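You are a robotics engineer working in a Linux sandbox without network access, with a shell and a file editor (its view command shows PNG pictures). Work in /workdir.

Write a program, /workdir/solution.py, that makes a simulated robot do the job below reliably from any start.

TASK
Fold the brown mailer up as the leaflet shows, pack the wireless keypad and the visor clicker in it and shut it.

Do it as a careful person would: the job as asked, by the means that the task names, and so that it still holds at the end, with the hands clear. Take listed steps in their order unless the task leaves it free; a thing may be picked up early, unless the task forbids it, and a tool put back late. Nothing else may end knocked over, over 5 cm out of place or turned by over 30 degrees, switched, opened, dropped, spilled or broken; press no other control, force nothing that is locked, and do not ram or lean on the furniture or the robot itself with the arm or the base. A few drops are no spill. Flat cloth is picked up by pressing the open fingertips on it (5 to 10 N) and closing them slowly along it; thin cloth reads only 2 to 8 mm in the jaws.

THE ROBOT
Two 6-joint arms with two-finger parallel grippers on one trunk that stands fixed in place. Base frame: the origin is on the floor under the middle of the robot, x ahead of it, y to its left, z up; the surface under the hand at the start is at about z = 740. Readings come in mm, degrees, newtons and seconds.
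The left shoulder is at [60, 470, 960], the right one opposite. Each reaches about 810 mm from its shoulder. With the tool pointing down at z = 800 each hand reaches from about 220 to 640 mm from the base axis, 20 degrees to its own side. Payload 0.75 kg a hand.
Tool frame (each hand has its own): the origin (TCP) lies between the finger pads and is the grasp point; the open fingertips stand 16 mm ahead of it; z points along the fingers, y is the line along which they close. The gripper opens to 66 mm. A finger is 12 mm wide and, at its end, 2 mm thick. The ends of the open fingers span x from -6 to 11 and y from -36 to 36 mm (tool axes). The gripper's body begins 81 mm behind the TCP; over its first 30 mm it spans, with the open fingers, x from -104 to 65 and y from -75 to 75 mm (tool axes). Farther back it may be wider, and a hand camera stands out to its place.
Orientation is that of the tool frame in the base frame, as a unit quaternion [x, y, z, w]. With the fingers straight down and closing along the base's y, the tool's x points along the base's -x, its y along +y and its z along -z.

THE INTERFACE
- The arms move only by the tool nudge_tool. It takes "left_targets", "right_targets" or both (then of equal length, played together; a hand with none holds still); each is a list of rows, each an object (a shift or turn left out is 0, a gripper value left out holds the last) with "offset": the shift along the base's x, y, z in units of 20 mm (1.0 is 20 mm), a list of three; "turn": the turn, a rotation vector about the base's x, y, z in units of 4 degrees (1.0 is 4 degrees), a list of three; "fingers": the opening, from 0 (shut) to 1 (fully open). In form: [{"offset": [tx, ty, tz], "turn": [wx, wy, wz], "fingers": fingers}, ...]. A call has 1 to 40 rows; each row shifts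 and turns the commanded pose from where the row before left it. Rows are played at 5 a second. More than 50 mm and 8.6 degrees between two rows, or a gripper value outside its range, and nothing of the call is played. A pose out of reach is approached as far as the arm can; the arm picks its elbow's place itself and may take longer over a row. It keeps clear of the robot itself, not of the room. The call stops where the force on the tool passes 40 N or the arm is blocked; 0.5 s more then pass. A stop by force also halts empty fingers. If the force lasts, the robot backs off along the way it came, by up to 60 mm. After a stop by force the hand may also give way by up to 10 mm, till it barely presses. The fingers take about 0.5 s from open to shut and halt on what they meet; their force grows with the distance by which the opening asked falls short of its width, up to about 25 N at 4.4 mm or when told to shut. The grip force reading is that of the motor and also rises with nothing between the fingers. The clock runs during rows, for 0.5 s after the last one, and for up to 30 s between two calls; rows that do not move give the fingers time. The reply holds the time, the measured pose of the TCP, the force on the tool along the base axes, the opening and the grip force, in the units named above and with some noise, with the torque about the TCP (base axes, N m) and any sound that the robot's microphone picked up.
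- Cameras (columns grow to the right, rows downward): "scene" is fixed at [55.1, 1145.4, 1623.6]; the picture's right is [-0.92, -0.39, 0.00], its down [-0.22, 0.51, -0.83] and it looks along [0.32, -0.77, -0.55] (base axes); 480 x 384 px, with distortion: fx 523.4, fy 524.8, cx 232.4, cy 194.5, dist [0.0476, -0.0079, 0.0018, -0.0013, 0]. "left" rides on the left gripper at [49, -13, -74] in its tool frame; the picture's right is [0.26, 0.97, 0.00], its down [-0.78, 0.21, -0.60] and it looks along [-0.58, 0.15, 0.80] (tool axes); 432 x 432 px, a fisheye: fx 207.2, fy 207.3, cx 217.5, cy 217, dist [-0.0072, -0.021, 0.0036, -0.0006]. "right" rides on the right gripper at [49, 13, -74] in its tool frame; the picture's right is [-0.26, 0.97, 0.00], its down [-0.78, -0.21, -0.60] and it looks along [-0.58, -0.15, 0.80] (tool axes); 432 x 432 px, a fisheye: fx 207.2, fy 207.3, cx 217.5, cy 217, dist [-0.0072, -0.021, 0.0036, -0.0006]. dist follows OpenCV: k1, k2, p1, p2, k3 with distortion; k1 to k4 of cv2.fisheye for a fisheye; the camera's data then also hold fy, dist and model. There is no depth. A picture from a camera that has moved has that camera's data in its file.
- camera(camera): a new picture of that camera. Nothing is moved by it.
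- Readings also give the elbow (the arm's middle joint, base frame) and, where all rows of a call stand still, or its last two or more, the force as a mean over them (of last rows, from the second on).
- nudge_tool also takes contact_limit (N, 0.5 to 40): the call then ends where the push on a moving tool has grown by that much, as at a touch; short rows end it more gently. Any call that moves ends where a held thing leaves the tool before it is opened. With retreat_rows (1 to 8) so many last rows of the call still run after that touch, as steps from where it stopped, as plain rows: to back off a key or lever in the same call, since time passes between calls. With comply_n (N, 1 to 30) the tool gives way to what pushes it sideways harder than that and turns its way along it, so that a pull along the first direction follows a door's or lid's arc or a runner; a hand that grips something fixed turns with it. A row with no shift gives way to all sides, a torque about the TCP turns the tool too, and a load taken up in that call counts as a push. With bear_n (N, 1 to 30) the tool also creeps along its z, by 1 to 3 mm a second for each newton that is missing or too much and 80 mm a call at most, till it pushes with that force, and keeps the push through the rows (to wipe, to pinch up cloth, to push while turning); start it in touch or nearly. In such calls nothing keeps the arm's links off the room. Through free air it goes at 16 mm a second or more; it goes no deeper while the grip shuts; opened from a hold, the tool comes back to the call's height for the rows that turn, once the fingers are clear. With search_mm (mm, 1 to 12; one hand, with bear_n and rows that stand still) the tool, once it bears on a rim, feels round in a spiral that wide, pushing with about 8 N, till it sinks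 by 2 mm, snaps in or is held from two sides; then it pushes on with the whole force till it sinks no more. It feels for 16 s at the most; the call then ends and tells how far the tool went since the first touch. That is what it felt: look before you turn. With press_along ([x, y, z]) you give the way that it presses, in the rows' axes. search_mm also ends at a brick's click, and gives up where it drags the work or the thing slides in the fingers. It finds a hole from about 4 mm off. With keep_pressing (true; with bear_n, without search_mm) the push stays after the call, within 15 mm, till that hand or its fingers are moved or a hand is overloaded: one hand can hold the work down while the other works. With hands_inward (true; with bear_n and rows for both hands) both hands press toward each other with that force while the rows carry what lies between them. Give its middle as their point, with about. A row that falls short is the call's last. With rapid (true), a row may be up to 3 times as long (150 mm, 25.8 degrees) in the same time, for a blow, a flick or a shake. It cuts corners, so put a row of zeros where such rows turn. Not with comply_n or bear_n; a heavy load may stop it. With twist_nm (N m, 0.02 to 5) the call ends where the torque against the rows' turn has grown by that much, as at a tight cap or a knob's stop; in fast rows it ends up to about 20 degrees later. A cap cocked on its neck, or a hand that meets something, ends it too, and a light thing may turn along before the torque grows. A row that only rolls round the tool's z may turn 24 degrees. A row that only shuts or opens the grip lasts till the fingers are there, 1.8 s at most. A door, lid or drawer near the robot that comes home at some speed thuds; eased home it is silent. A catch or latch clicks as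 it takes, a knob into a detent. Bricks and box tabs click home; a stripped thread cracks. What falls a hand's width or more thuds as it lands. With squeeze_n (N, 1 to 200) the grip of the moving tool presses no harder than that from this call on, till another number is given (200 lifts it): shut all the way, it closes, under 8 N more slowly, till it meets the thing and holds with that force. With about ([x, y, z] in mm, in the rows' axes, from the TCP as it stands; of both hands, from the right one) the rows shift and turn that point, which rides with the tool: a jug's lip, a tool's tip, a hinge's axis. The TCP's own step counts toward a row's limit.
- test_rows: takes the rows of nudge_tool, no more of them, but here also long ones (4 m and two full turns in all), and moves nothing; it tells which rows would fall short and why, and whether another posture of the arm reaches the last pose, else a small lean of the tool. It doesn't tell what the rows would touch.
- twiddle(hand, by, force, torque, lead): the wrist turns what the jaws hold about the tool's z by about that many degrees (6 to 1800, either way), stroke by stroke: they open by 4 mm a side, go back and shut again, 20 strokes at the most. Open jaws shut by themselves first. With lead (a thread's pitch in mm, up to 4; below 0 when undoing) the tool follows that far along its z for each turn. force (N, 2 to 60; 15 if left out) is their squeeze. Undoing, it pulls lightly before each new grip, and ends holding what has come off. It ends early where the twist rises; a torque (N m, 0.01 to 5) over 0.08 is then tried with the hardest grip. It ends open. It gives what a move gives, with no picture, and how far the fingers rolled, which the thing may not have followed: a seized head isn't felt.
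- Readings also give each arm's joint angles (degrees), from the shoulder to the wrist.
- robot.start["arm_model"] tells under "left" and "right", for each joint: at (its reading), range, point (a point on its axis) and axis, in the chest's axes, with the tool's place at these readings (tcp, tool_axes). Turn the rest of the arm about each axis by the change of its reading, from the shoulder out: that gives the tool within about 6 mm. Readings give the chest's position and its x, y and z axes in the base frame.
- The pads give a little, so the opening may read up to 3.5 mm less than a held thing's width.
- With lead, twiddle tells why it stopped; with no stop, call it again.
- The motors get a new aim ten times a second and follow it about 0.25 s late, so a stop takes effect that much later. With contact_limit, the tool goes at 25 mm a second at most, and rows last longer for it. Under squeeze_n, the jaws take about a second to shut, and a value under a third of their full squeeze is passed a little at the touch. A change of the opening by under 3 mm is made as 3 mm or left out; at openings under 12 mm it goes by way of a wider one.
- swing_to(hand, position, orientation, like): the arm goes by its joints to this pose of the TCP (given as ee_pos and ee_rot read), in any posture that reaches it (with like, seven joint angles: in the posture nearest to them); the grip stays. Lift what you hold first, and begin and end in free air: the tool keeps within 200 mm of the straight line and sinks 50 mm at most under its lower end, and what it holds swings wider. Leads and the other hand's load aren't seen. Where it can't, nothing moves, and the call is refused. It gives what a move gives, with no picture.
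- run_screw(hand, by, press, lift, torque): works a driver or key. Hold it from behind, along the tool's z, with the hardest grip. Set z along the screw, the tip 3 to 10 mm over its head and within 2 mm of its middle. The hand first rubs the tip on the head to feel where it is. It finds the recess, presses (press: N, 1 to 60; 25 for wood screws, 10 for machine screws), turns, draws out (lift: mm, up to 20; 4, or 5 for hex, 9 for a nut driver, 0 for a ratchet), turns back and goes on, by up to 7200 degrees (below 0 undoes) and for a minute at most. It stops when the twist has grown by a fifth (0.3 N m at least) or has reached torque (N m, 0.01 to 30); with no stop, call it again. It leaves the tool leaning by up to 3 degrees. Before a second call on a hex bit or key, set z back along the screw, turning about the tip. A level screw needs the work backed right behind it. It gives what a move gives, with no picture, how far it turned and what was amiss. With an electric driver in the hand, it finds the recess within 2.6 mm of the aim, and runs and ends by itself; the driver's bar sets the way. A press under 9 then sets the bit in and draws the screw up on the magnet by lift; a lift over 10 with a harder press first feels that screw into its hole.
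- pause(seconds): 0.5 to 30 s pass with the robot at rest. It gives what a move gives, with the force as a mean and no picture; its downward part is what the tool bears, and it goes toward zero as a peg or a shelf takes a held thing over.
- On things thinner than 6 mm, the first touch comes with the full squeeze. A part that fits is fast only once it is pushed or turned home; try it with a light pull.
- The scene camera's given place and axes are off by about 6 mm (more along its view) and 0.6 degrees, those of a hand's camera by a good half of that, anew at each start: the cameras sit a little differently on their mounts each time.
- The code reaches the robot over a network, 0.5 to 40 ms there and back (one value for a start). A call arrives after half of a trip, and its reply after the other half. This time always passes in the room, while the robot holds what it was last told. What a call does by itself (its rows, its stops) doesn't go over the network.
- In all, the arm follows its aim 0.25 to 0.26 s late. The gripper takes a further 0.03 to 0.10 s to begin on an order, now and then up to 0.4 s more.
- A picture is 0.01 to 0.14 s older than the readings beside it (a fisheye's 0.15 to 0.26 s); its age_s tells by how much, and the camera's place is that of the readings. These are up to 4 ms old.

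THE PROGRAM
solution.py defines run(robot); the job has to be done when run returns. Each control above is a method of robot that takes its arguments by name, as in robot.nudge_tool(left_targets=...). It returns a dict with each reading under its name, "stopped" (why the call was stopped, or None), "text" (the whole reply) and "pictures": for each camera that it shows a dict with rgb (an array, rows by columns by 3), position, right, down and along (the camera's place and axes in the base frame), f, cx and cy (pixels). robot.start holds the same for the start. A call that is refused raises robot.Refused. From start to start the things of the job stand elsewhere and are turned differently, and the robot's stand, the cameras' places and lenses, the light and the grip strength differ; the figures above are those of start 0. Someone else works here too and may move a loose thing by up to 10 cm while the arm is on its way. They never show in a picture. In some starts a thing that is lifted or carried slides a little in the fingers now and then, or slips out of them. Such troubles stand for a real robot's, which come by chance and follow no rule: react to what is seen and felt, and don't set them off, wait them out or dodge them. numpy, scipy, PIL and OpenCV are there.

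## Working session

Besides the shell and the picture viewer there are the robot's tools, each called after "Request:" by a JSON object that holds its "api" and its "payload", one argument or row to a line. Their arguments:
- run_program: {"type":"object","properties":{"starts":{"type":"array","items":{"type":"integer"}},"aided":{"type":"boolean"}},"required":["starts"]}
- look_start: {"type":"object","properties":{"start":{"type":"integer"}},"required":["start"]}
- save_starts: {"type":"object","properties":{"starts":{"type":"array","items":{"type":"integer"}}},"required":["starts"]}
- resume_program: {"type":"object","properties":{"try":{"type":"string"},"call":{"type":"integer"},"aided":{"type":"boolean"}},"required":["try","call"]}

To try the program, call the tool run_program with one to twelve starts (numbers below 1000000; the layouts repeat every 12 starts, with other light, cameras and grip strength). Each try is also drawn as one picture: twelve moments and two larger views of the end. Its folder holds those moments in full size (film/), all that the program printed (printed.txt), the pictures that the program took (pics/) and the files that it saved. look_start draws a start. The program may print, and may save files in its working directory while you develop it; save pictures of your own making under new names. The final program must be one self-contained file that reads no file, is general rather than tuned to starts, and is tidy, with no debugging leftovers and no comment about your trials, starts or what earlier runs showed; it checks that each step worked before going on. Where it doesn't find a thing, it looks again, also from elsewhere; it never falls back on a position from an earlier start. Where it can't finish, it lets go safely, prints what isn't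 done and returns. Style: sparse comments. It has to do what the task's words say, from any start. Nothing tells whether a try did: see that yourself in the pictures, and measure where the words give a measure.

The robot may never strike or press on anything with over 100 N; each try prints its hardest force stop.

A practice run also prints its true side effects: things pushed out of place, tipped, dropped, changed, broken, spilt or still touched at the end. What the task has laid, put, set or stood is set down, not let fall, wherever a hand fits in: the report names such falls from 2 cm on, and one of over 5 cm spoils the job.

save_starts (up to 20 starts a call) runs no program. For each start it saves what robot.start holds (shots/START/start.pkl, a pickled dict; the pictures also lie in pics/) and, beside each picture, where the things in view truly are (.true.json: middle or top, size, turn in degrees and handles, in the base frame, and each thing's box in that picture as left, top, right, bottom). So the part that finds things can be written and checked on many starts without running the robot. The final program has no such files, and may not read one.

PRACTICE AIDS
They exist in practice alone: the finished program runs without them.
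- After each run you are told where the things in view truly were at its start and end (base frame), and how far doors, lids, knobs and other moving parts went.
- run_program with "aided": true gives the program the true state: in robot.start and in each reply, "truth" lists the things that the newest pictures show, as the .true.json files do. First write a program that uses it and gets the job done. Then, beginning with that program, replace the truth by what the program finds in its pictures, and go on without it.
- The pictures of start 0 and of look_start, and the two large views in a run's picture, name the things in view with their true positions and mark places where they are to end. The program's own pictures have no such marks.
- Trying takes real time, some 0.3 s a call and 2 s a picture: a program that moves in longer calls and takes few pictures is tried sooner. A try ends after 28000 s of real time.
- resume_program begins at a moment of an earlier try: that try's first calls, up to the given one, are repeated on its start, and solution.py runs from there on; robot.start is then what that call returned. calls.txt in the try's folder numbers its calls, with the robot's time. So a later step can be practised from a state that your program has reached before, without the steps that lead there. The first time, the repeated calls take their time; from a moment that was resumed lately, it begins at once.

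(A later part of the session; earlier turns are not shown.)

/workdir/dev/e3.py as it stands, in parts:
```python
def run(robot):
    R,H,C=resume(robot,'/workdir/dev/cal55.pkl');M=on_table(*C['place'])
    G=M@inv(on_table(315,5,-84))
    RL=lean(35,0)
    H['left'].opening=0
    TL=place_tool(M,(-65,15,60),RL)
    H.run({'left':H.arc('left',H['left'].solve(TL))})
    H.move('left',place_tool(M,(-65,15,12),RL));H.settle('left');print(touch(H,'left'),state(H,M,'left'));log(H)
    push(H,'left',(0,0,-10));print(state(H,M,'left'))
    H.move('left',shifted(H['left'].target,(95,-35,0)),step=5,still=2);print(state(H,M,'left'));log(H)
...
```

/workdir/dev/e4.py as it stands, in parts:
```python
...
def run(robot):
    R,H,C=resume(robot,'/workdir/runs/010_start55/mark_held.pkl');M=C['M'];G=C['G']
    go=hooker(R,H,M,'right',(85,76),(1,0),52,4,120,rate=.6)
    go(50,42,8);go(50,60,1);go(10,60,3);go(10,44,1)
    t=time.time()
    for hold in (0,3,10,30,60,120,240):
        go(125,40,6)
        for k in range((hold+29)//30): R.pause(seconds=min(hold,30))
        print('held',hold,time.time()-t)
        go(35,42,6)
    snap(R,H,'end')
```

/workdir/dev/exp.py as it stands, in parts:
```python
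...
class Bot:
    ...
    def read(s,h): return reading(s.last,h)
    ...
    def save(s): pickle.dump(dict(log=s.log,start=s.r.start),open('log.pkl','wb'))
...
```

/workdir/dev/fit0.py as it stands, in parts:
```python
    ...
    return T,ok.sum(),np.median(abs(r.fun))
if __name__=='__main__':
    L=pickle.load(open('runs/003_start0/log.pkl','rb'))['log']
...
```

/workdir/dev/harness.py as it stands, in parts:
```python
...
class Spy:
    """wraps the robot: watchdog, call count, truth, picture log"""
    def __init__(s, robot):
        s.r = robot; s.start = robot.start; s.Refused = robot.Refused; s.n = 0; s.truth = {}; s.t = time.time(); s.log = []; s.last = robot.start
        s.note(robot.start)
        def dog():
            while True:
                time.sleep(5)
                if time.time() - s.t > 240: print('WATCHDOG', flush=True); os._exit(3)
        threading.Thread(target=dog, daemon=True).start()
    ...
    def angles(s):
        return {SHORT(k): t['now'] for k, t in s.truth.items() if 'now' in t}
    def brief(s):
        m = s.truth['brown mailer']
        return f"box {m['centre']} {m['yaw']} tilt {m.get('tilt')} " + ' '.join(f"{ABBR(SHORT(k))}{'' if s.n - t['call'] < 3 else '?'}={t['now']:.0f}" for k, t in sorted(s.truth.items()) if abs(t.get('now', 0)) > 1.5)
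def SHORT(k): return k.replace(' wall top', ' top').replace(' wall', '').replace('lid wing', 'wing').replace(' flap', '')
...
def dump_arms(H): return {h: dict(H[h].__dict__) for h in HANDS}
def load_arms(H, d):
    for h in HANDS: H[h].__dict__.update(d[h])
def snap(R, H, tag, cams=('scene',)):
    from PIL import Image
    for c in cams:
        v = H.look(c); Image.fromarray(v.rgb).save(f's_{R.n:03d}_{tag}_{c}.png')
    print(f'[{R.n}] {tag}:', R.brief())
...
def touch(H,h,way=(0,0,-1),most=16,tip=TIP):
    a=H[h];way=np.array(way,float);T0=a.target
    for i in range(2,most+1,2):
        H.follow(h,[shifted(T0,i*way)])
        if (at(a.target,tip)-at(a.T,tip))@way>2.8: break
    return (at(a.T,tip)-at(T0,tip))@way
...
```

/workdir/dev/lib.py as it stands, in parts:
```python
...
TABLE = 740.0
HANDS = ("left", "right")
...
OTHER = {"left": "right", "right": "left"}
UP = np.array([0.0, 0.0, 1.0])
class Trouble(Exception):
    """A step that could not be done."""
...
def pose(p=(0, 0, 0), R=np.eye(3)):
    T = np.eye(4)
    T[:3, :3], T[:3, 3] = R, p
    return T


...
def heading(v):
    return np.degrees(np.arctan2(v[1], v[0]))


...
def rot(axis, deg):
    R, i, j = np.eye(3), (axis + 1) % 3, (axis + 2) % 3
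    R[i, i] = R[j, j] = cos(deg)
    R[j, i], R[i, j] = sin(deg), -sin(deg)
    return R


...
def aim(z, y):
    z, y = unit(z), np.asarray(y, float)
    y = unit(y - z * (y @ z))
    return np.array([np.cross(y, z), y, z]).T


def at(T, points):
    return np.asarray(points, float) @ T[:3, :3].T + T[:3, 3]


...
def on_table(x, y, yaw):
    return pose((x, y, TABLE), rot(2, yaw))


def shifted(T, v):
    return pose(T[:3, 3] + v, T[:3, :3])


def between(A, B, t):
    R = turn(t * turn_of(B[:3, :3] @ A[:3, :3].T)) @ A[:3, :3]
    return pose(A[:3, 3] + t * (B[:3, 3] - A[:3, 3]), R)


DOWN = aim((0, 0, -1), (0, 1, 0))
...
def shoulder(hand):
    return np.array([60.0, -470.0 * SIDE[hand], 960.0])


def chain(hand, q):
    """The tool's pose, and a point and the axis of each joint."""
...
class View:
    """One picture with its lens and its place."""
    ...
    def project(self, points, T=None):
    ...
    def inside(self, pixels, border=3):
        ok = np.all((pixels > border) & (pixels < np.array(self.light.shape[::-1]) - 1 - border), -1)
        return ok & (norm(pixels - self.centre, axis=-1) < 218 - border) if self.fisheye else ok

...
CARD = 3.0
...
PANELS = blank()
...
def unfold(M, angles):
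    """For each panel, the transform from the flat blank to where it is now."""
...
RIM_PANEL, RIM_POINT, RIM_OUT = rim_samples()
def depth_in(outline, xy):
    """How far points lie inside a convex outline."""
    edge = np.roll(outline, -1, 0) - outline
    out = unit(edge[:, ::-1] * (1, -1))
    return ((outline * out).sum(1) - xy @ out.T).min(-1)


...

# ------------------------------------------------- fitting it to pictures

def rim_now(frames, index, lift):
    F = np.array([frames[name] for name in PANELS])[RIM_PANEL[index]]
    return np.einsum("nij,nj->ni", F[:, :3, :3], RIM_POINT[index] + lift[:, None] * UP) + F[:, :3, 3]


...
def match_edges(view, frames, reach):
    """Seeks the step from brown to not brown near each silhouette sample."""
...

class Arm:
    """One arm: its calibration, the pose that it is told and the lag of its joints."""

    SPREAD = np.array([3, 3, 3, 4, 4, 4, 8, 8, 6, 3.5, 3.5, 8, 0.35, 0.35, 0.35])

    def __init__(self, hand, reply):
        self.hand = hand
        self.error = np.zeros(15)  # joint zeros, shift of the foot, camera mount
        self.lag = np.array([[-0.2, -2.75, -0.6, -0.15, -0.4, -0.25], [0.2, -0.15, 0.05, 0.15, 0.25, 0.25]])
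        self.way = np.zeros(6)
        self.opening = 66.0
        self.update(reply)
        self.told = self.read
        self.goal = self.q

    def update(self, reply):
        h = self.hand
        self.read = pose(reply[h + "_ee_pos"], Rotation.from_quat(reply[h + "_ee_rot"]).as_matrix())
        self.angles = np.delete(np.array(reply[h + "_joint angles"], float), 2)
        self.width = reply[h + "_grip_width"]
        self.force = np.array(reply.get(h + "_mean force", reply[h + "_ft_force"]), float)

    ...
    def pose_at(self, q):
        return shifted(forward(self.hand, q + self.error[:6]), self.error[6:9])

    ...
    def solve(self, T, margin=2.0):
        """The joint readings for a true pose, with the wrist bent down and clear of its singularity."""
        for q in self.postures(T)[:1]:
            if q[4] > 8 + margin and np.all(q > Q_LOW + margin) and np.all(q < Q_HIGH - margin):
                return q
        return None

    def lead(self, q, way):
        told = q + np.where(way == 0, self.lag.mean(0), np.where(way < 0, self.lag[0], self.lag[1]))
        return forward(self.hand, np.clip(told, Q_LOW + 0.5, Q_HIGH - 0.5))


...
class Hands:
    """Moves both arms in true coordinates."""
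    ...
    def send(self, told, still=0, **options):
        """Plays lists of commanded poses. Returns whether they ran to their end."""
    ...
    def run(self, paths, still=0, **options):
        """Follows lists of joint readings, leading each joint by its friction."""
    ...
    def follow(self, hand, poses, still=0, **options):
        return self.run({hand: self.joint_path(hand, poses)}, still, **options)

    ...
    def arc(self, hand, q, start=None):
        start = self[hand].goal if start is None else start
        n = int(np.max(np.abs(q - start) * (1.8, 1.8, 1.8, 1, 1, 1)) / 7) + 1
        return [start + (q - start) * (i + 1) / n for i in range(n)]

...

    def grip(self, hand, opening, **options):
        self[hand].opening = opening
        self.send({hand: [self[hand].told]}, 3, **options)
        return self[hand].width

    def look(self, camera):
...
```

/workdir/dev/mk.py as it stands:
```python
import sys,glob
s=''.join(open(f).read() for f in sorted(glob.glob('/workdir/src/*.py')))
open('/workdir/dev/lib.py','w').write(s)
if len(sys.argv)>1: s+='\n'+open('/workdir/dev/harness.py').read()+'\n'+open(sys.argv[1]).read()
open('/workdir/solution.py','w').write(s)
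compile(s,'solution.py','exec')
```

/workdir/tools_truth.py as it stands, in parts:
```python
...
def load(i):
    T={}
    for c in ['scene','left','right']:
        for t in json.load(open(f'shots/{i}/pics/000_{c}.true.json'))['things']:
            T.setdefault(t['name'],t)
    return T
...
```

Request:
{"api": "resume_program", "payload": {
  "try": "010_start55",
  "call": 57,
  "aided": true
}}

```text
start 55: the program ran to its end; ended at 649 s after 64 calls; force stops 0; side effects: wj mailer is still touched; picture: runs/018_start55/film.png
truly, at the start (base frame, mm): brown mailer middle [315.0, 5.0, 741.0], turned -84.0 degrees; wireless keypad middle [530.0, -281.0, 749.0], turned -144.0 degrees; brown mailer inside top [319.0, 5.0, 743.0], turned -84.0 degrees; visor clicker middle [429.0, 254.0, 748.0], turned 108.0 degrees; brown mailer right back ear middle [411.0, -96.0, 741.0], turned to 0.0 degrees (shut 90.0, open 0.0); brown mailer right wall top middle [330.0, -148.0, 741.0], turned to 0.0 degrees (shut 90.0, open 0.0); brown mailer right inner wall middle [333.0, -181.0, 741.0], turned to 0.0 degrees (shut 90.0, open 0.0); brown mailer right outer wall middle [327.0, -114.0, 741.0], turned to -0.0 degrees (shut 90.0, open 0.0); brown mailer right lid wing middle [497.0, -77.0, 741.0], turned to 0.0 degrees (shut 90.0, open 0.0); brown mailer right front ear middle [240.0, -113.0, 741.0], turned to -0.0 degrees (shut 90.0, open 0.0); brown mailer back wall middle [401.0, 13.0, 741.0], turned to -0.0 degrees (shut 90.0, open 0.0); brown mailer lid middle [486.0, 22.0, 741.0], turned to -0.0 degrees (shut 90.0, open 0.0); brown mailer front wall middle [228.0, -4.0, 741.0], turned to 0.0 degrees (shut 90.0, open 0.0); brown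 mailer left outer wall middle [303.0, 123.0, 741.0], turned to -0.0 degrees (shut 90.0, open 0.0); brown mailer left front ear middle [219.0, 105.0, 741.0], turned to -0.0 degrees (shut 90.0, open 0.0); brown mailer left wall top middle [300.0, 157.0, 741.0], turned to 0.0 degrees (shut 90.0, open 0.0)
truly, at the end (base frame, mm): brown mailer middle [393.0, -32.0, 741.0], turned -86.0 degrees; brown mailer inside top [397.0, -32.0, 743.0], turned -86.0 degrees; visor clicker middle [429.0, 254.0, 748.0], turned 108.0 degrees; brown mailer right back ear middle [484.0, -117.0, 766.0], turned to 76.5 degrees (shut 90.0, open 0.0); brown mailer left outer wall middle [385.0, 87.0, 742.0], turned to 0.1 degrees (shut 90.0, open 0.0); brown mailer left back ear middle [471.0, 83.0, 742.0], turned to 0.1 degrees (shut 90.0, open 0.0); brown mailer left wall top middle [383.0, 120.0, 742.0], turned to -0.1 degrees (shut 90.0, open 0.0); brown mailer right outer wall middle [400.0, -151.0, 742.0], turned to -0.0 degrees (shut 90.0, open 0.0); brown mailer right wall top middle [402.0, -185.0, 742.0], turned to -0.0 degrees (shut 90.0, open 0.0); brown mailer back wall middle [480.0, -27.0, 741.0], turned to 0.0 degrees (shut 90.0, open 0.0); brown mailer left front ear middle [300.0, 72.0, 742.0], turned to 0.0 degrees (shut 90.0, open 0.0); brown mailer left inner wall middle [381.0, 154.0, 742.0], turned to -0.1 degrees (shut 90.0, open 0.0); brown mailer right lid wing middle [572.0, -120.0, 742.0], turned to 0.2 degrees (shut 90.0, open 0.0); brown mailer right inner wall middle [404.0, -218.0, 742.0], turned to 0.0 degrees (shut 90.0, open 0.0); brown mailer front wall middle [306.0, -38.0, 742.0], turned to 0.1 degrees (shut 90.0, open 0.0); brown mailer lid middle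 [565.0, -21.0, 742.0], turned to -0.0 degrees (shut 90.0, open 0.0)
truly, parts that move: brown mailer right back ear turns from 90 (shut) to 0 (open) degrees: 0 at the start, 0 to 129 on the way, 76.5 at the end; brown mailer right wall top turns from 90 (shut) to 0 (open) degrees: 0 at the start, 0 to 0 on the way, -0 at the end; brown mailer right inner wall turns from 90 (shut) to 0 (open) degrees: 0 at the start, 0 to 0 on the way, 0 at the end; brown mailer right outer wall turns from 90 (shut) to 0 (open) degrees: -0 at the start, -0 to 0.2 on the way, -0 at the end; brown mailer right lid wing turns from 90 (shut) to 0 (open) degrees: 0 at the start, 0 to 0.3 on the way, 0.2 at the end; brown mailer right front ear turns from 90 (shut) to 0 (open) degrees: -0 at the start, -0 to -0 on the way, -0 at the end; brown mailer back wall turns from 90 (shut) to 0 (open) degrees: -0 at the start, -0 to -0 on the way, 0 at the end; brown mailer lid turns from 90 (shut) to 0 (open) degrees: -0 at the start, -0 to -0 on the way, -0 at the end
pick [33.6 34.2]
r tip [135.9  77.7   1.9] aim [129.  76.   2.] F [10.4 -9.   7.2] w 66.1
50: at 44.1 r 50.2 F [ 6.1 -1.5 -0.9] 0 tilt 0 Rbe=42
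50: at 51.5 r 61.8 F [-4.4  6.  -3.8] 0 tilt 0 Rbe=16
10: at 7.3 r 61.9 F [ 4.7 -6.4  1.4] 0 tilt 0 Rbe=16
10: at 4.5 r 45.2 F [ 5.5 -7.   1.3] 0 tilt 0 Rbe=16
125: at 122.0 r 35.6 F [ 6.5 -7.   2.1] 0 tilt 0 Rbe=121
held 0 2.258376121520996
35: at 32.2 r 43.2 F [ 1.7 -1.4  1.9] 0 tilt 0 Rbe=61
125: at 122.9 r 35.2 F [ 5.5 -6.6  2.2] 0 tilt 0 Rbe=122
held 3 8.251664876937866
35: at 33.5 r 43.4 F [ 2.4 -3.2  1.7] 0 tilt 0 Rbe=70
125: at 123.5 r 35.8 F [ 5.8 -6.   2.7] 0 tilt 0 Rbe=122
held 10 17.529056310653687
35: at 35.1 r 43.3 F [ 1.9 -2.2  2. ] 0 tilt 0 Rbe=74
125: at 122.3 r 35.7 F [ 5.3 -6.1  2.1] 0 tilt 0 Rbe=121
held 30 39.15344262123108
35: at 35.5 r 42.4 F [0.1 0.9 2.5] 0 tilt 0 Rbe=74
125: at 123.1 r 35.6 F [ 5.6 -5.9  2.3] 0 tilt 0 Rbe=122
held 60 73.3907458782196
35: at 31.3 r 43.6 F [ 1.5 -1.6  1.8] 0 tilt 0 Rbe=76
125: at 121.1 r 36.0 F [ 5.5 -5.9  1.9] 0 tilt 0 Rbe=120
held 120 141.59228086471558
35: at 33.9 r 43.0 F [ 3.3 -3.6  1.9] 0 tilt 0 Rbe=76
125: at 123.6 r 37.1 F [ 5.5 -6.7  2.3] 0 tilt 0 Rbe=122
held 240 305.09756875038147
35: at 37.2 r 43.9 F [0.2 0.8 1.9] 0 tilt 0 Rbe=76
[64] end: box [393.0, -32.0, 741.0] -86.0 tilt 0 Rbe=76
```

```bash
cd /workdir
cat > dev/top.py <<'E'
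import sys;sys.path.insert(0,'/workdir/dev');sys.path.insert(0,'/workdir')
from lib import *
import pickle
from PIL import Image
def top(v,s=2.5):
    X,Y=np.meshgrid(np.arange(1050,50,-s),np.arange(650,-650,-s),indexing='ij')
    P=np.stack([X,Y,X*0+741],-1);u=v.project(P).astype(np.float32)
    im=cv2.remap(v.rgb,u[...,0],u[...,1],cv2.INTER_LINEAR);im[~v.inside(u)]=0
    return im
def px(p,s=2.5): return np.stack([(650-p[...,1])/s,(1050-p[...,0])/s],-1).round().astype(np.int32)
if __name__=='__main__':
  ims=[]
  for i in [int(a) for a in sys.argv[1:]]:
    S=pickle.load(open(f'/workdir/shots/{i}/start.pkl','rb'));v=View(S['pictures']['scene']);im=top(v)
    im=(255*(im/max(im.max(),1))**.7).astype(np.uint8)
    M=on_table(385,0,-90)
    for n,p in PANELS.items(): cv2.polylines(im,[px(at(M,np.c_[p[3],np.zeros(len(p[3]))]))],True,(0,255,0),1)
    cv2.putText(im,str(i),(5,20),0,.7,(255,255,0),2);ims.append(im)
  Image.fromarray(np.vstack([np.hstack(ims[i:i+3]) for i in range(0,len(ims),3)])).save('/workdir/v/a.png')
E
python3 dev/top.py 0 1 2 3 4 5 6 7 8 21 10 11
```

```text
(no output)
```

View /workdir/v/a.png

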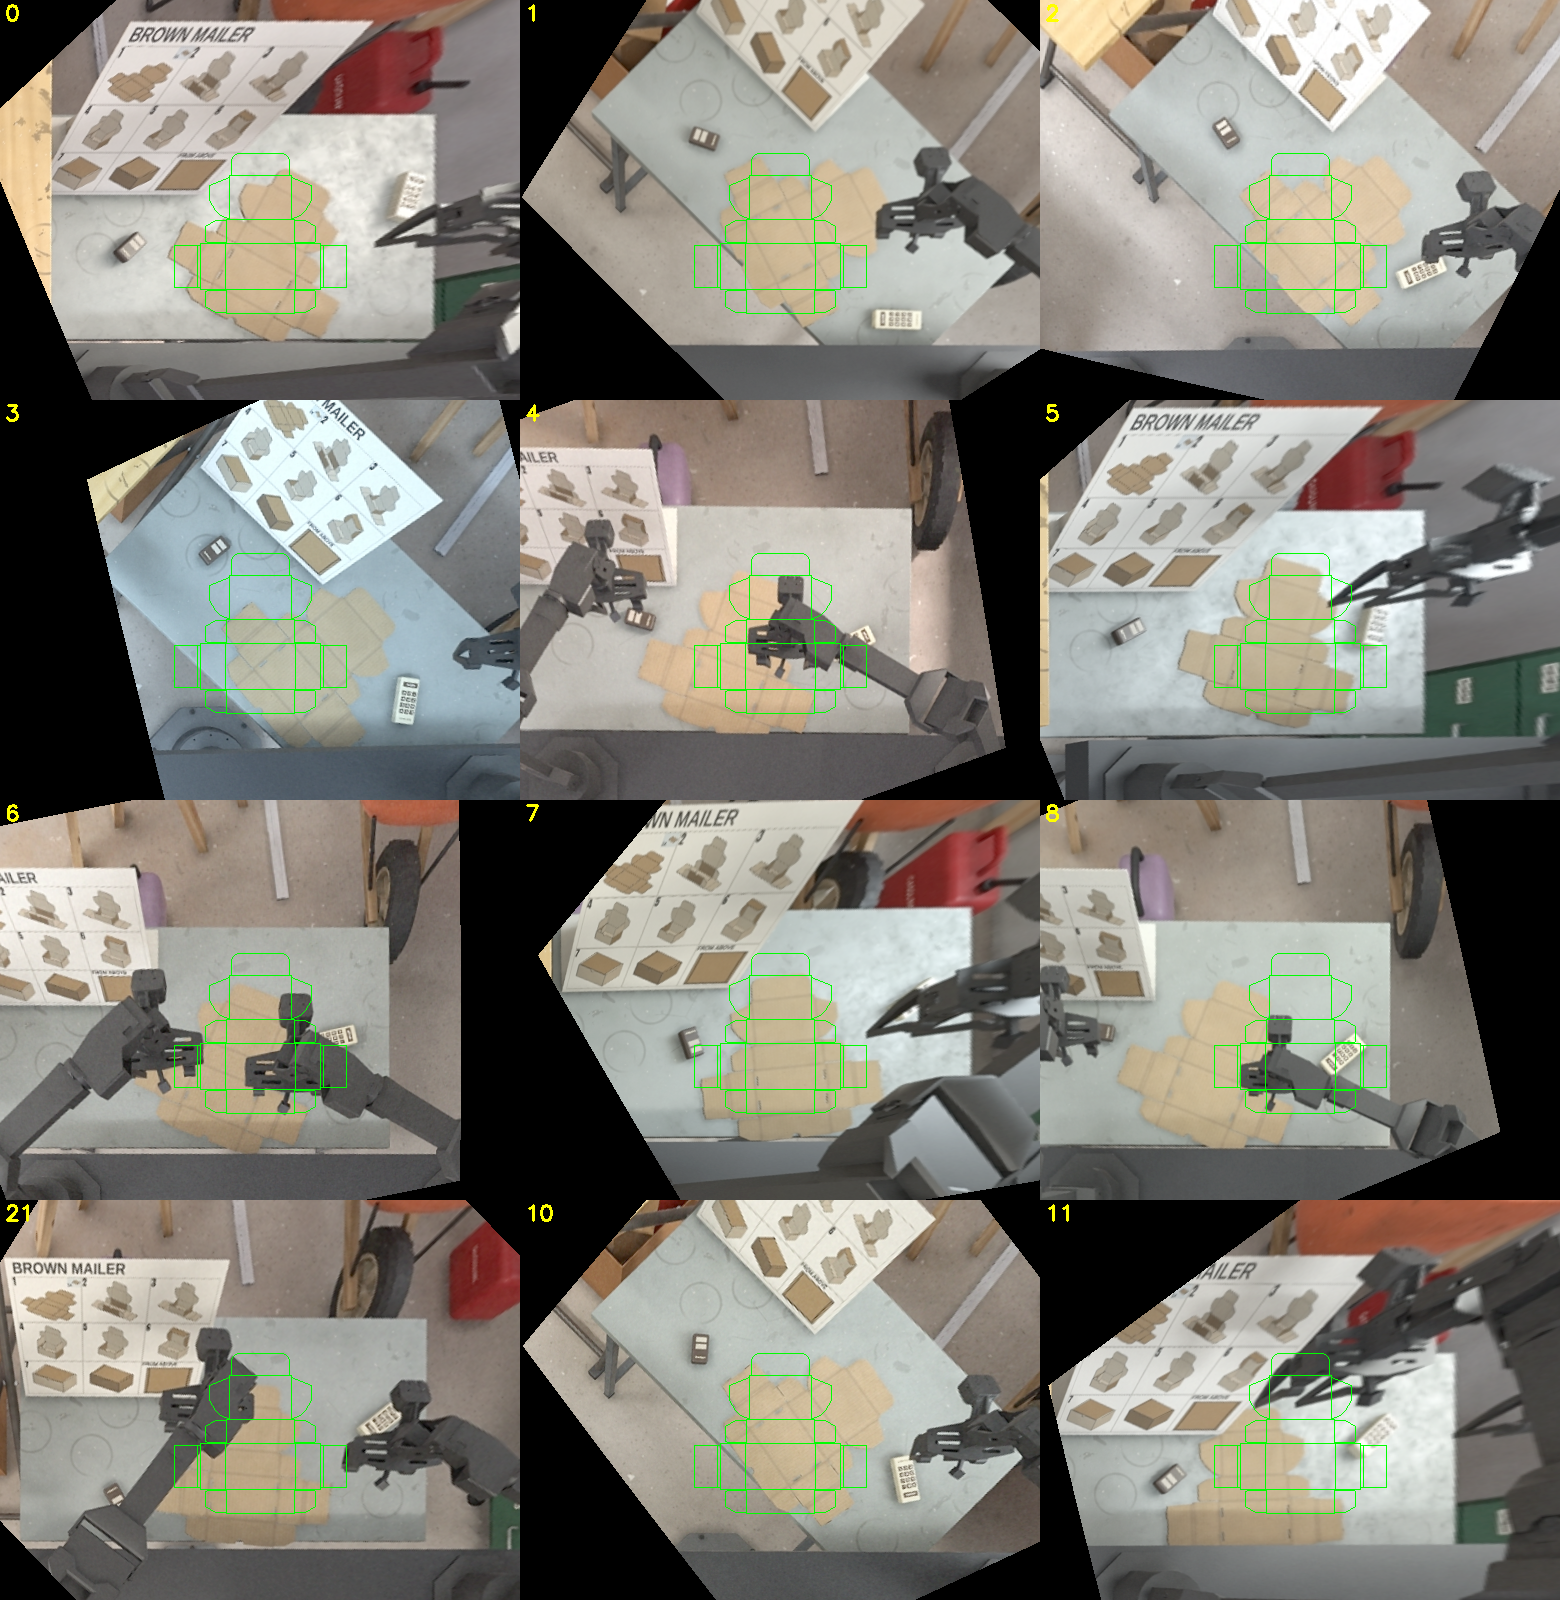

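```bash
cd /workdir
python3 - <<'E'
s=open('/workdir/src/d_arms.py').read()
s=s.replace("""        self.way = np.zeros(6)
        self.opening = 66.0
""","""        self.way = np.zeros(6)
        self.load = np.zeros(6)  # how far the joints are told past their goal, to press
        self.opening = 66.0
""")
s=s.replace("told = q + np.where(way == 0,","told = q + self.load + np.where(way == 0,")
s=s.replace("""    def grip(self, hand, opening""","""    def touch(self, hand, way=-UP, most=16):
        \"\"\"Creeps on till the fingertips are held back. Returns whether they were.\"\"\"
        arm, start = self[hand], self[hand].target
        for step in range(2, most + 1, 2):
            self.follow(hand, [shifted(start, step * way)])
            if (at(arm.target, TIP) - at(arm.T, TIP)) @ way > 2.8:
                return True
        return False

    def press(self, hand, newtons):
        \"\"\"Bears down where the hand is now.\"\"\"
        arm = self[hand]
        T, points, axes = chain(hand, arm.q)
        arm.load = -newtons * np.cross(axes, at(T, TIP) - points)[:, 2] / 1000 / STIFFNESS
        arm.goal, arm.way = arm.q, np.array([0, np.sign(newtons), 0, 0, 0, 0])
        self.send({hand: [between(arm.told, arm.lead(arm.goal, arm.way), t) for t in (0.5, 1)]}, 1)

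    def grip(self, hand, opening""")
s=s.replace("class Arm:\n","STIFFNESS = np.array([3, 3.7, 4.8, 3, 3, 3])  # N m per degree\n\n\nclass Arm:\n")
open('/workdir/src/d_arms.py','w').write(s)
s=open('/workdir/src/c_fit.py').read()
s+='''

def fit_mailer(views, M, angles, free=(), reaches=(12, 6, 3, 2)):
    """Fits the mailer's place, and the free creases, to views. Returns them with the share of samples that fit."""
    def state(x):
        return M @ pose((x[0], x[1], 0), rot(2, x[2])), {**angles, **{n: angles.get(n, 0) + d for n, d in zip(free, x[3:])}}

    def misses(x):
        frames = unfold(*state(x))
        return np.concatenate([((view.project(rim_now(frames, index, lift)) - found) * way).sum(1)
                               for view, (index, lift, found, way, _) in zip(views, matches)] + [x / spread])

    x, spread = np.zeros(3 + len(free)), np.array([15, 15, 8] + [20] * len(free))
    for reach in reaches:
        frames = unfold(*state(x))
        matches = [match_edges(view, frames, reach) for view in views]
        fit = least_squares(misses, x, loss="cauchy", f_scale=max(0.7, reach / 5), max_nfev=8)
        x = fit.x
    return *state(x), (np.abs(fit.fun[:-len(x)]) < 1.5).sum() / max(1, sum(m[4] for m in matches))
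'''
open('/workdir/src/c_fit.py','w').write(s)
E
cat > src/f_shape.py <<'E'


# ------------------------------------------------------- the hand's shape

class Solid:
    """A convex body, from slices (z, x from, x to, y from, y to)."""

    def __init__(self, *slices, step=15.0):
        rings = np.array([[(a, c, z), (b, c, z), (b, d, z), (a, d, z)] for z, a, b, c, d in slices], float)
        corners = rings.reshape(-1, 3)
        self.low, self.high = corners.min(0), corners.max(0)
        self.planes = np.unique(ConvexHull(corners).equations.round(3), axis=0)
        edges = [*zip(corners, np.roll(rings, 1, 1).reshape(-1, 3)), *zip(corners[:-4], corners[4:])]
        self.points = np.unique(np.vstack([np.linspace(a, b, int(norm(b - a) / step) + 2) for a, b in edges]), axis=0)

    def gap(self, T, points):
        """The least distance to the points, up to FAR."""
        P = (points - T[:3, 3]) @ T[:3, :3]
        P = P[((P > self.low - FAR) & (P < self.high + FAR)).all(1)]
        return (P @ self.planes[:, :3].T + self.planes[:, 3]).max(1, initial=-np.inf).min(initial=FAR)


FAR = 30.0
FINGER = Solid((16, -1.5, 6.5, 0, 2), (0, -6, 11, 0, 8.5), (-25, -15.5, 21, 0, 18), (-52, -26, 31.5, 1, 26),
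               (-73, -17, 25, 3, 25), step=8.0)
BODY = [Solid((-72, -14, 25, -76, 76), (-101, -14, 25, -76, 76)),
        Solid((-72, 25, 62, -24, 24), (-83, 25, 67, -24, 24), (-93, 25, 60, -24, 24)),
        Solid((-80, -37, 20, -20, 20), (-135, -37, 20, -22, 22), (-230, -30, 30, -32, 32)),
        Solid((-98, -112, -106, -23, 23), (-120, -123, -37, -23, 23), (-143, -78, -37, -23, 23))]
FOREARM = Solid((0, -32, 32, -35, 35), (330, -32, 32, -35, 35), step=25.0)
TIP = np.array([2.5, 0, 16])


def hand_parts(T, opening):
    """The hand's solids with their poses; the two fingers come first."""
    return [(FINGER, T @ pose((0, s * opening / 2, 0), np.diag([1.0, s, 1]))) for s in (1, -1)] + [(b, T) for b in BODY]


def arm_parts(arm, q, opening=None):
    T, joints, axes = chain(arm.hand, q + arm.error[:6])
    forearm = pose(joints[4] + arm.error[6:9], aim(joints[2] - joints[4], axes[4]))
    return hand_parts(shifted(T, arm.error[6:9]), arm.opening if opening is None else opening) + [(FOREARM, forearm)]


def surface(solids):
    return np.vstack([at(T, solid.points) for solid, T in solids])


def gap_to(solids, points):
    return min(solid.gap(T, points) for solid, T in solids)


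def gap_between(A, B):
    return min(gap_to(A, surface(B)), gap_to(B, surface(A)))


def card_samples(step=8.0):
    rows = {}
    for k, (name, (_, _, _, outline)) in enumerate(PANELS.items()):
        low, high = outline.min(0), outline.max(0)
        grid = np.stack(np.meshgrid(*[np.arange(a + 3, b, step) for a, b in zip(low, high)]), -1).reshape(-1, 2)
        xy = np.vstack([grid[depth_in(outline, grid) > 2], outline, RIM_POINT[RIM_PANEL == k, :2]])
        rows[name] = np.c_[xy, np.full(len(xy), CARD / 2)]
    return rows


CARD_POINTS = card_samples()


def card_points(frames, without=()):
    return np.vstack([at(frames[name], P) for name, P in CARD_POINTS.items() if name not in without])


def lean(tilt, toward, roll=0):
    """The tool, tilted to point toward a heading. Unrolled, its camera is below and its fingers close across."""
    return rot(2, toward) @ rot(1, -tilt) @ DOWN @ rot(2, roll)


def tip_at(point, R, tip=TIP):
    return pose(point - R @ tip, R)


def tip_against(point, way, R, opening=0.0, finger=0):
    """The pose in which a fingertip, or both, pushing along a way just meets the face through a point."""
    ys = [s * (opening / 2 + t) for s in ([finger] if finger else [1, -1]) for t in (0, 2)]
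    corners = np.array([(x, y, 16) for x in (-1.5, 6.5) for y in ys]) @ R.T
    middle = corners.mean(0)
    return pose(point - middle - way * ((corners - middle) @ way).max(), R)
E
cat > src/g_world.py <<'E'


# ---------------------------------------------------- moving in free air

PLATE_X, PLATE_Z = 185.0, 850.0
PARK = np.array([25, 5, 95, 0, 75, 25.0])


class World:
    """What is known of the table top, and ways through it."""

    def __init__(self, hands):
        self.hands = hands
        self.M, self.angles = None, {}
        self.obstacles = {}

    def frames(self, **more):
        return unfold(self.M, {**self.angles, **more})

    def room(self, hand, other=None):
        """A function that gives the clearance of a posture from the furniture and the other arm."""
        arm, mate = self.hands[hand], self.hands[OTHER[hand]]
        fixed = list(self.obstacles.values()) + (arm_parts(mate, mate.goal) if other is None else other)
        points = surface(fixed)

        def clearance(parts):
            P = surface(parts)
            plate = np.maximum(P[:, 0] - PLATE_X, P[:, 2] - PLATE_Z).min()
            return min(plate, surface(parts[2:])[:, 2].min() - TABLE, gap_to(parts, points), gap_to(fixed, P))

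        return clearance

    def travel(self, hand, q, margin=14.0):
        """Goes to a posture through free air, by way of other postures if need be."""
        arm, room, card = self.hands[hand], self.room(hand), card_points(self.frames())

        def clearance(q):
            parts = arm_parts(arm, q)
            return min(room(parts), gap_to(parts, card), surface(parts[:2])[:, 2].min() - TABLE)

        def free(a, b):
            n = int(np.abs((b - a) * (9, 9, 7, 3, 4, 2)).sum() / 14) + 1
            for t in sorted(np.arange(1, n + 1) / n, key=lambda t: (t * 8) % 1):
                p = a + t * (b - a)
                need = min([margin] + [gap - 2 + 0.2 * np.abs((p - end) * (9, 9, 7, 3, 4, 2)).sum() for end, gap in ends])
                if clearance(p) < need:
                    return False
            return True

        def near(q):
            T = arm.pose_at(q)
            way = rng.uniform(0, 90) * UP - rng.uniform(0, 70) * T[:3, 2] + rng.normal(0, 25, 3) * (tries > 6)
            return arm.solve(shifted(T, way))

        start, rng = arm.goal, np.random.default_rng(0)
        ends = [(end, clearance(end)) for end in (start, q)]
        forth, back, route = [[start]], [[q]], [q] if free(start, q) else None
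        for tries in range(120):
            if route:
                break
            mine, theirs = (forth, back) if tries % 2 == 0 else (back, forth)
            branch = mine[rng.integers(len(mine))]
            via = near(branch[-1])
            if via is not None and tries > 12 and rng.random() < 0.4:
                via += rng.random() * (PARK - via) * (1, 1, 1, 1, 1, 0)
            if via is not None and free(branch[-1], via):
                mine.append(branch + [via])
                link = next((other for other in theirs if free(via, other[-1])), None)
                if link:
                    route = (mine[-1] + link[::-1] if mine is forth else link + mine[-1][::-1])[1:]
        if not route:
            raise Trouble(f"the {hand} hand finds no free way")
        path = [p for a, b in zip([start] + route, route) for p in self.hands.arc(hand, b, a)]
        return self.hands.run({hand: path})
E
python3 - <<'E'
s=open('/workdir/dev/harness.py').read()
i=s.index('def snap(')
s=s[:i]+'''
def truth_state(R, fresh=6):
    """pose from all listed panel middles, and the angles"""
    ang = R.angles(); M0 = R.M(); t0 = R.truth['brown mailer']['call']; rows = []
    F = unfold(np.eye(4), ang)
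    for k, t in R.truth.items():
        n = SHORT(k)
        if n in PANELS and t['call'] >= t0 - 2 and abs(ang.get(n, 0)) < 3 and n not in ('tuck',) and 'wing' not in n:
            o = PANELS[n][3]; rows.append((at(F[n], [*(o.min(0) + o.max(0)) / 2, 1.5]), t['centre']))
    return M0, ang
def snap(R, W, tag, cams=('scene', 'left', 'right'), fit=True):
    from PIL import Image
    H = W.hands; V = [H.look(c) for c in cams]
    for c, v in zip(cams, V): Image.fromarray(v.rgb).save(f's_{R.n:03d}_{tag}_{c}.png')
    W.angles.update(R.angles()); M = G55 @ R.M(); note = ''
    pickle.dump(dict(views=[(v.camera, v.lens, v.T) for v in V], M=M, angles=dict(W.angles), truth=R.truth, arms=dump_arms(H)), open(f'd_{R.n:03d}_{tag}.pkl', 'wb'))
    if fit:
        W.M, _, share = fit_mailer([v for v in V if v.camera != 'scene'], M, W.angles, reaches=(6, 3, 2)); D = inv(M) @ W.M
        note = f'| fit {D[:2,3]} {heading(D[:,0]):.1f} {share:.2f}'
    print(f'[{R.n}] {tag}:', R.brief(), note)
G55 = on_table(311.5, 5.5, -84.7) @ inv(on_table(315, 5, -84))
def state(W, h, tip=TIP):
    a = W.hands[h]; Mi = inv(W.M)
    return f"{h[0]} tip {at(Mi @ a.T, tip)} aim {at(Mi @ a.target, tip)} F {Mi[:3,:3] @ a.force} w {a.width}"
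def mark(R, W, name, **kw):
    n = R.n + R.base
    pickle.dump(dict(arms=dump_arms(W.hands), n=n, world={k: v for k, v in W.__dict__.items() if k not in ('hands', 'obstacles')}, truth=R.truth, **kw), open(f'mark_{name}.pkl', 'wb')); print(f'MARK {name} call {n}')
def resume(robot, path, cls=None):
    R = Spy(robot); H = Hands(R); C = pickle.load(open(path, 'rb')); load_arms(H, C['arms']); R.base = C['n']
    R.truth = {**{k: dict(t, call=-9) for k, t in C.get('truth', {}).items()}, **R.truth}
    W = (cls or World)(H); W.__dict__.update(C.get('world', {}))
    if 'place' in C: W.M = on_table(*C['place'])
    return R, H, W
'''
s=s.replace("s.n = 0; s.truth","s.n = 0; s.base = 0; s.truth")
s=s.replace("""f"box {m['centre']} {m['yaw']} tilt {m.get('tilt')} " +""","""f"box {m['centre'][0]:.0f},{m['centre'][1]:.0f},{m['yaw']:.0f} " + (f"TILT {m['tilt']} " if m.get('tilt') else '') +""")
open('/workdir/dev/harness.py','w').write(s)
E
cat > dev/off.py <<'E'
import sys;sys.path.insert(0,'/workdir/dev')
exec(open('/workdir/dev/lib.py').read());exec(open('/workdir/dev/harness.py').read())
class Fake:
    start=pickle.load(open('/workdir/shots/55/start.pkl','rb'));Refused=Exception
H=Hands(Fake);W=World(H);W.M=on_table(370,-25,-90)
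for h in HANDS: H[h].goal=PARK.copy()
def judge(h,poses,states,opening,touch=(),verbose=False):
    """min clearances: room, card (all but the fingers vs touched panels), finger vs touched, q5, reach"""
    room=W.room(h);out=[]
    for T,st in zip(poses,states):
        q=H[h].solve(T,3)
        if q is None: return None
        P=arm_parts(H[h],q,opening);F=unfold(W.M,{**W.angles,**st})
        far=gap_to(P,card_points(F,touch))-1.5
        near=[at(F[n],CARD_POINTS[n]) for n in touch]
        body=gap_to(P[2:],np.vstack(near))-1.5 if near else 30
        fing=gap_to(P[:2],np.vstack(near))-1.5 if near else 30
        out.append((room(P),min(far,body),fing,q[4],606-norm(at(T,(0,0,-200))-shoulder(h)),175-abs(q[5]),175-abs(q[3])))
        if verbose: print(st,np.array(out[-1]),q)
    return np.min(out,0)
E
python3 dev/mk.py && cat > dev/t5.py <<'E'
exec(open('/workdir/dev/off.py').read())
q=H['right'].solve(W.M@tip_at(np.array([60,0,20.]),lean(30,180)))
t=time.time();room=W.room('right');card=card_points(W.frames());print(len(card))
for i in range(100): P=arm_parts(H['right'],q);room(P);gap_to(P,card)
print((time.time()-t)*10,'ms')
E
python3 dev/t5.py
```

```text
2812
1.7395281791687012 ms
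```

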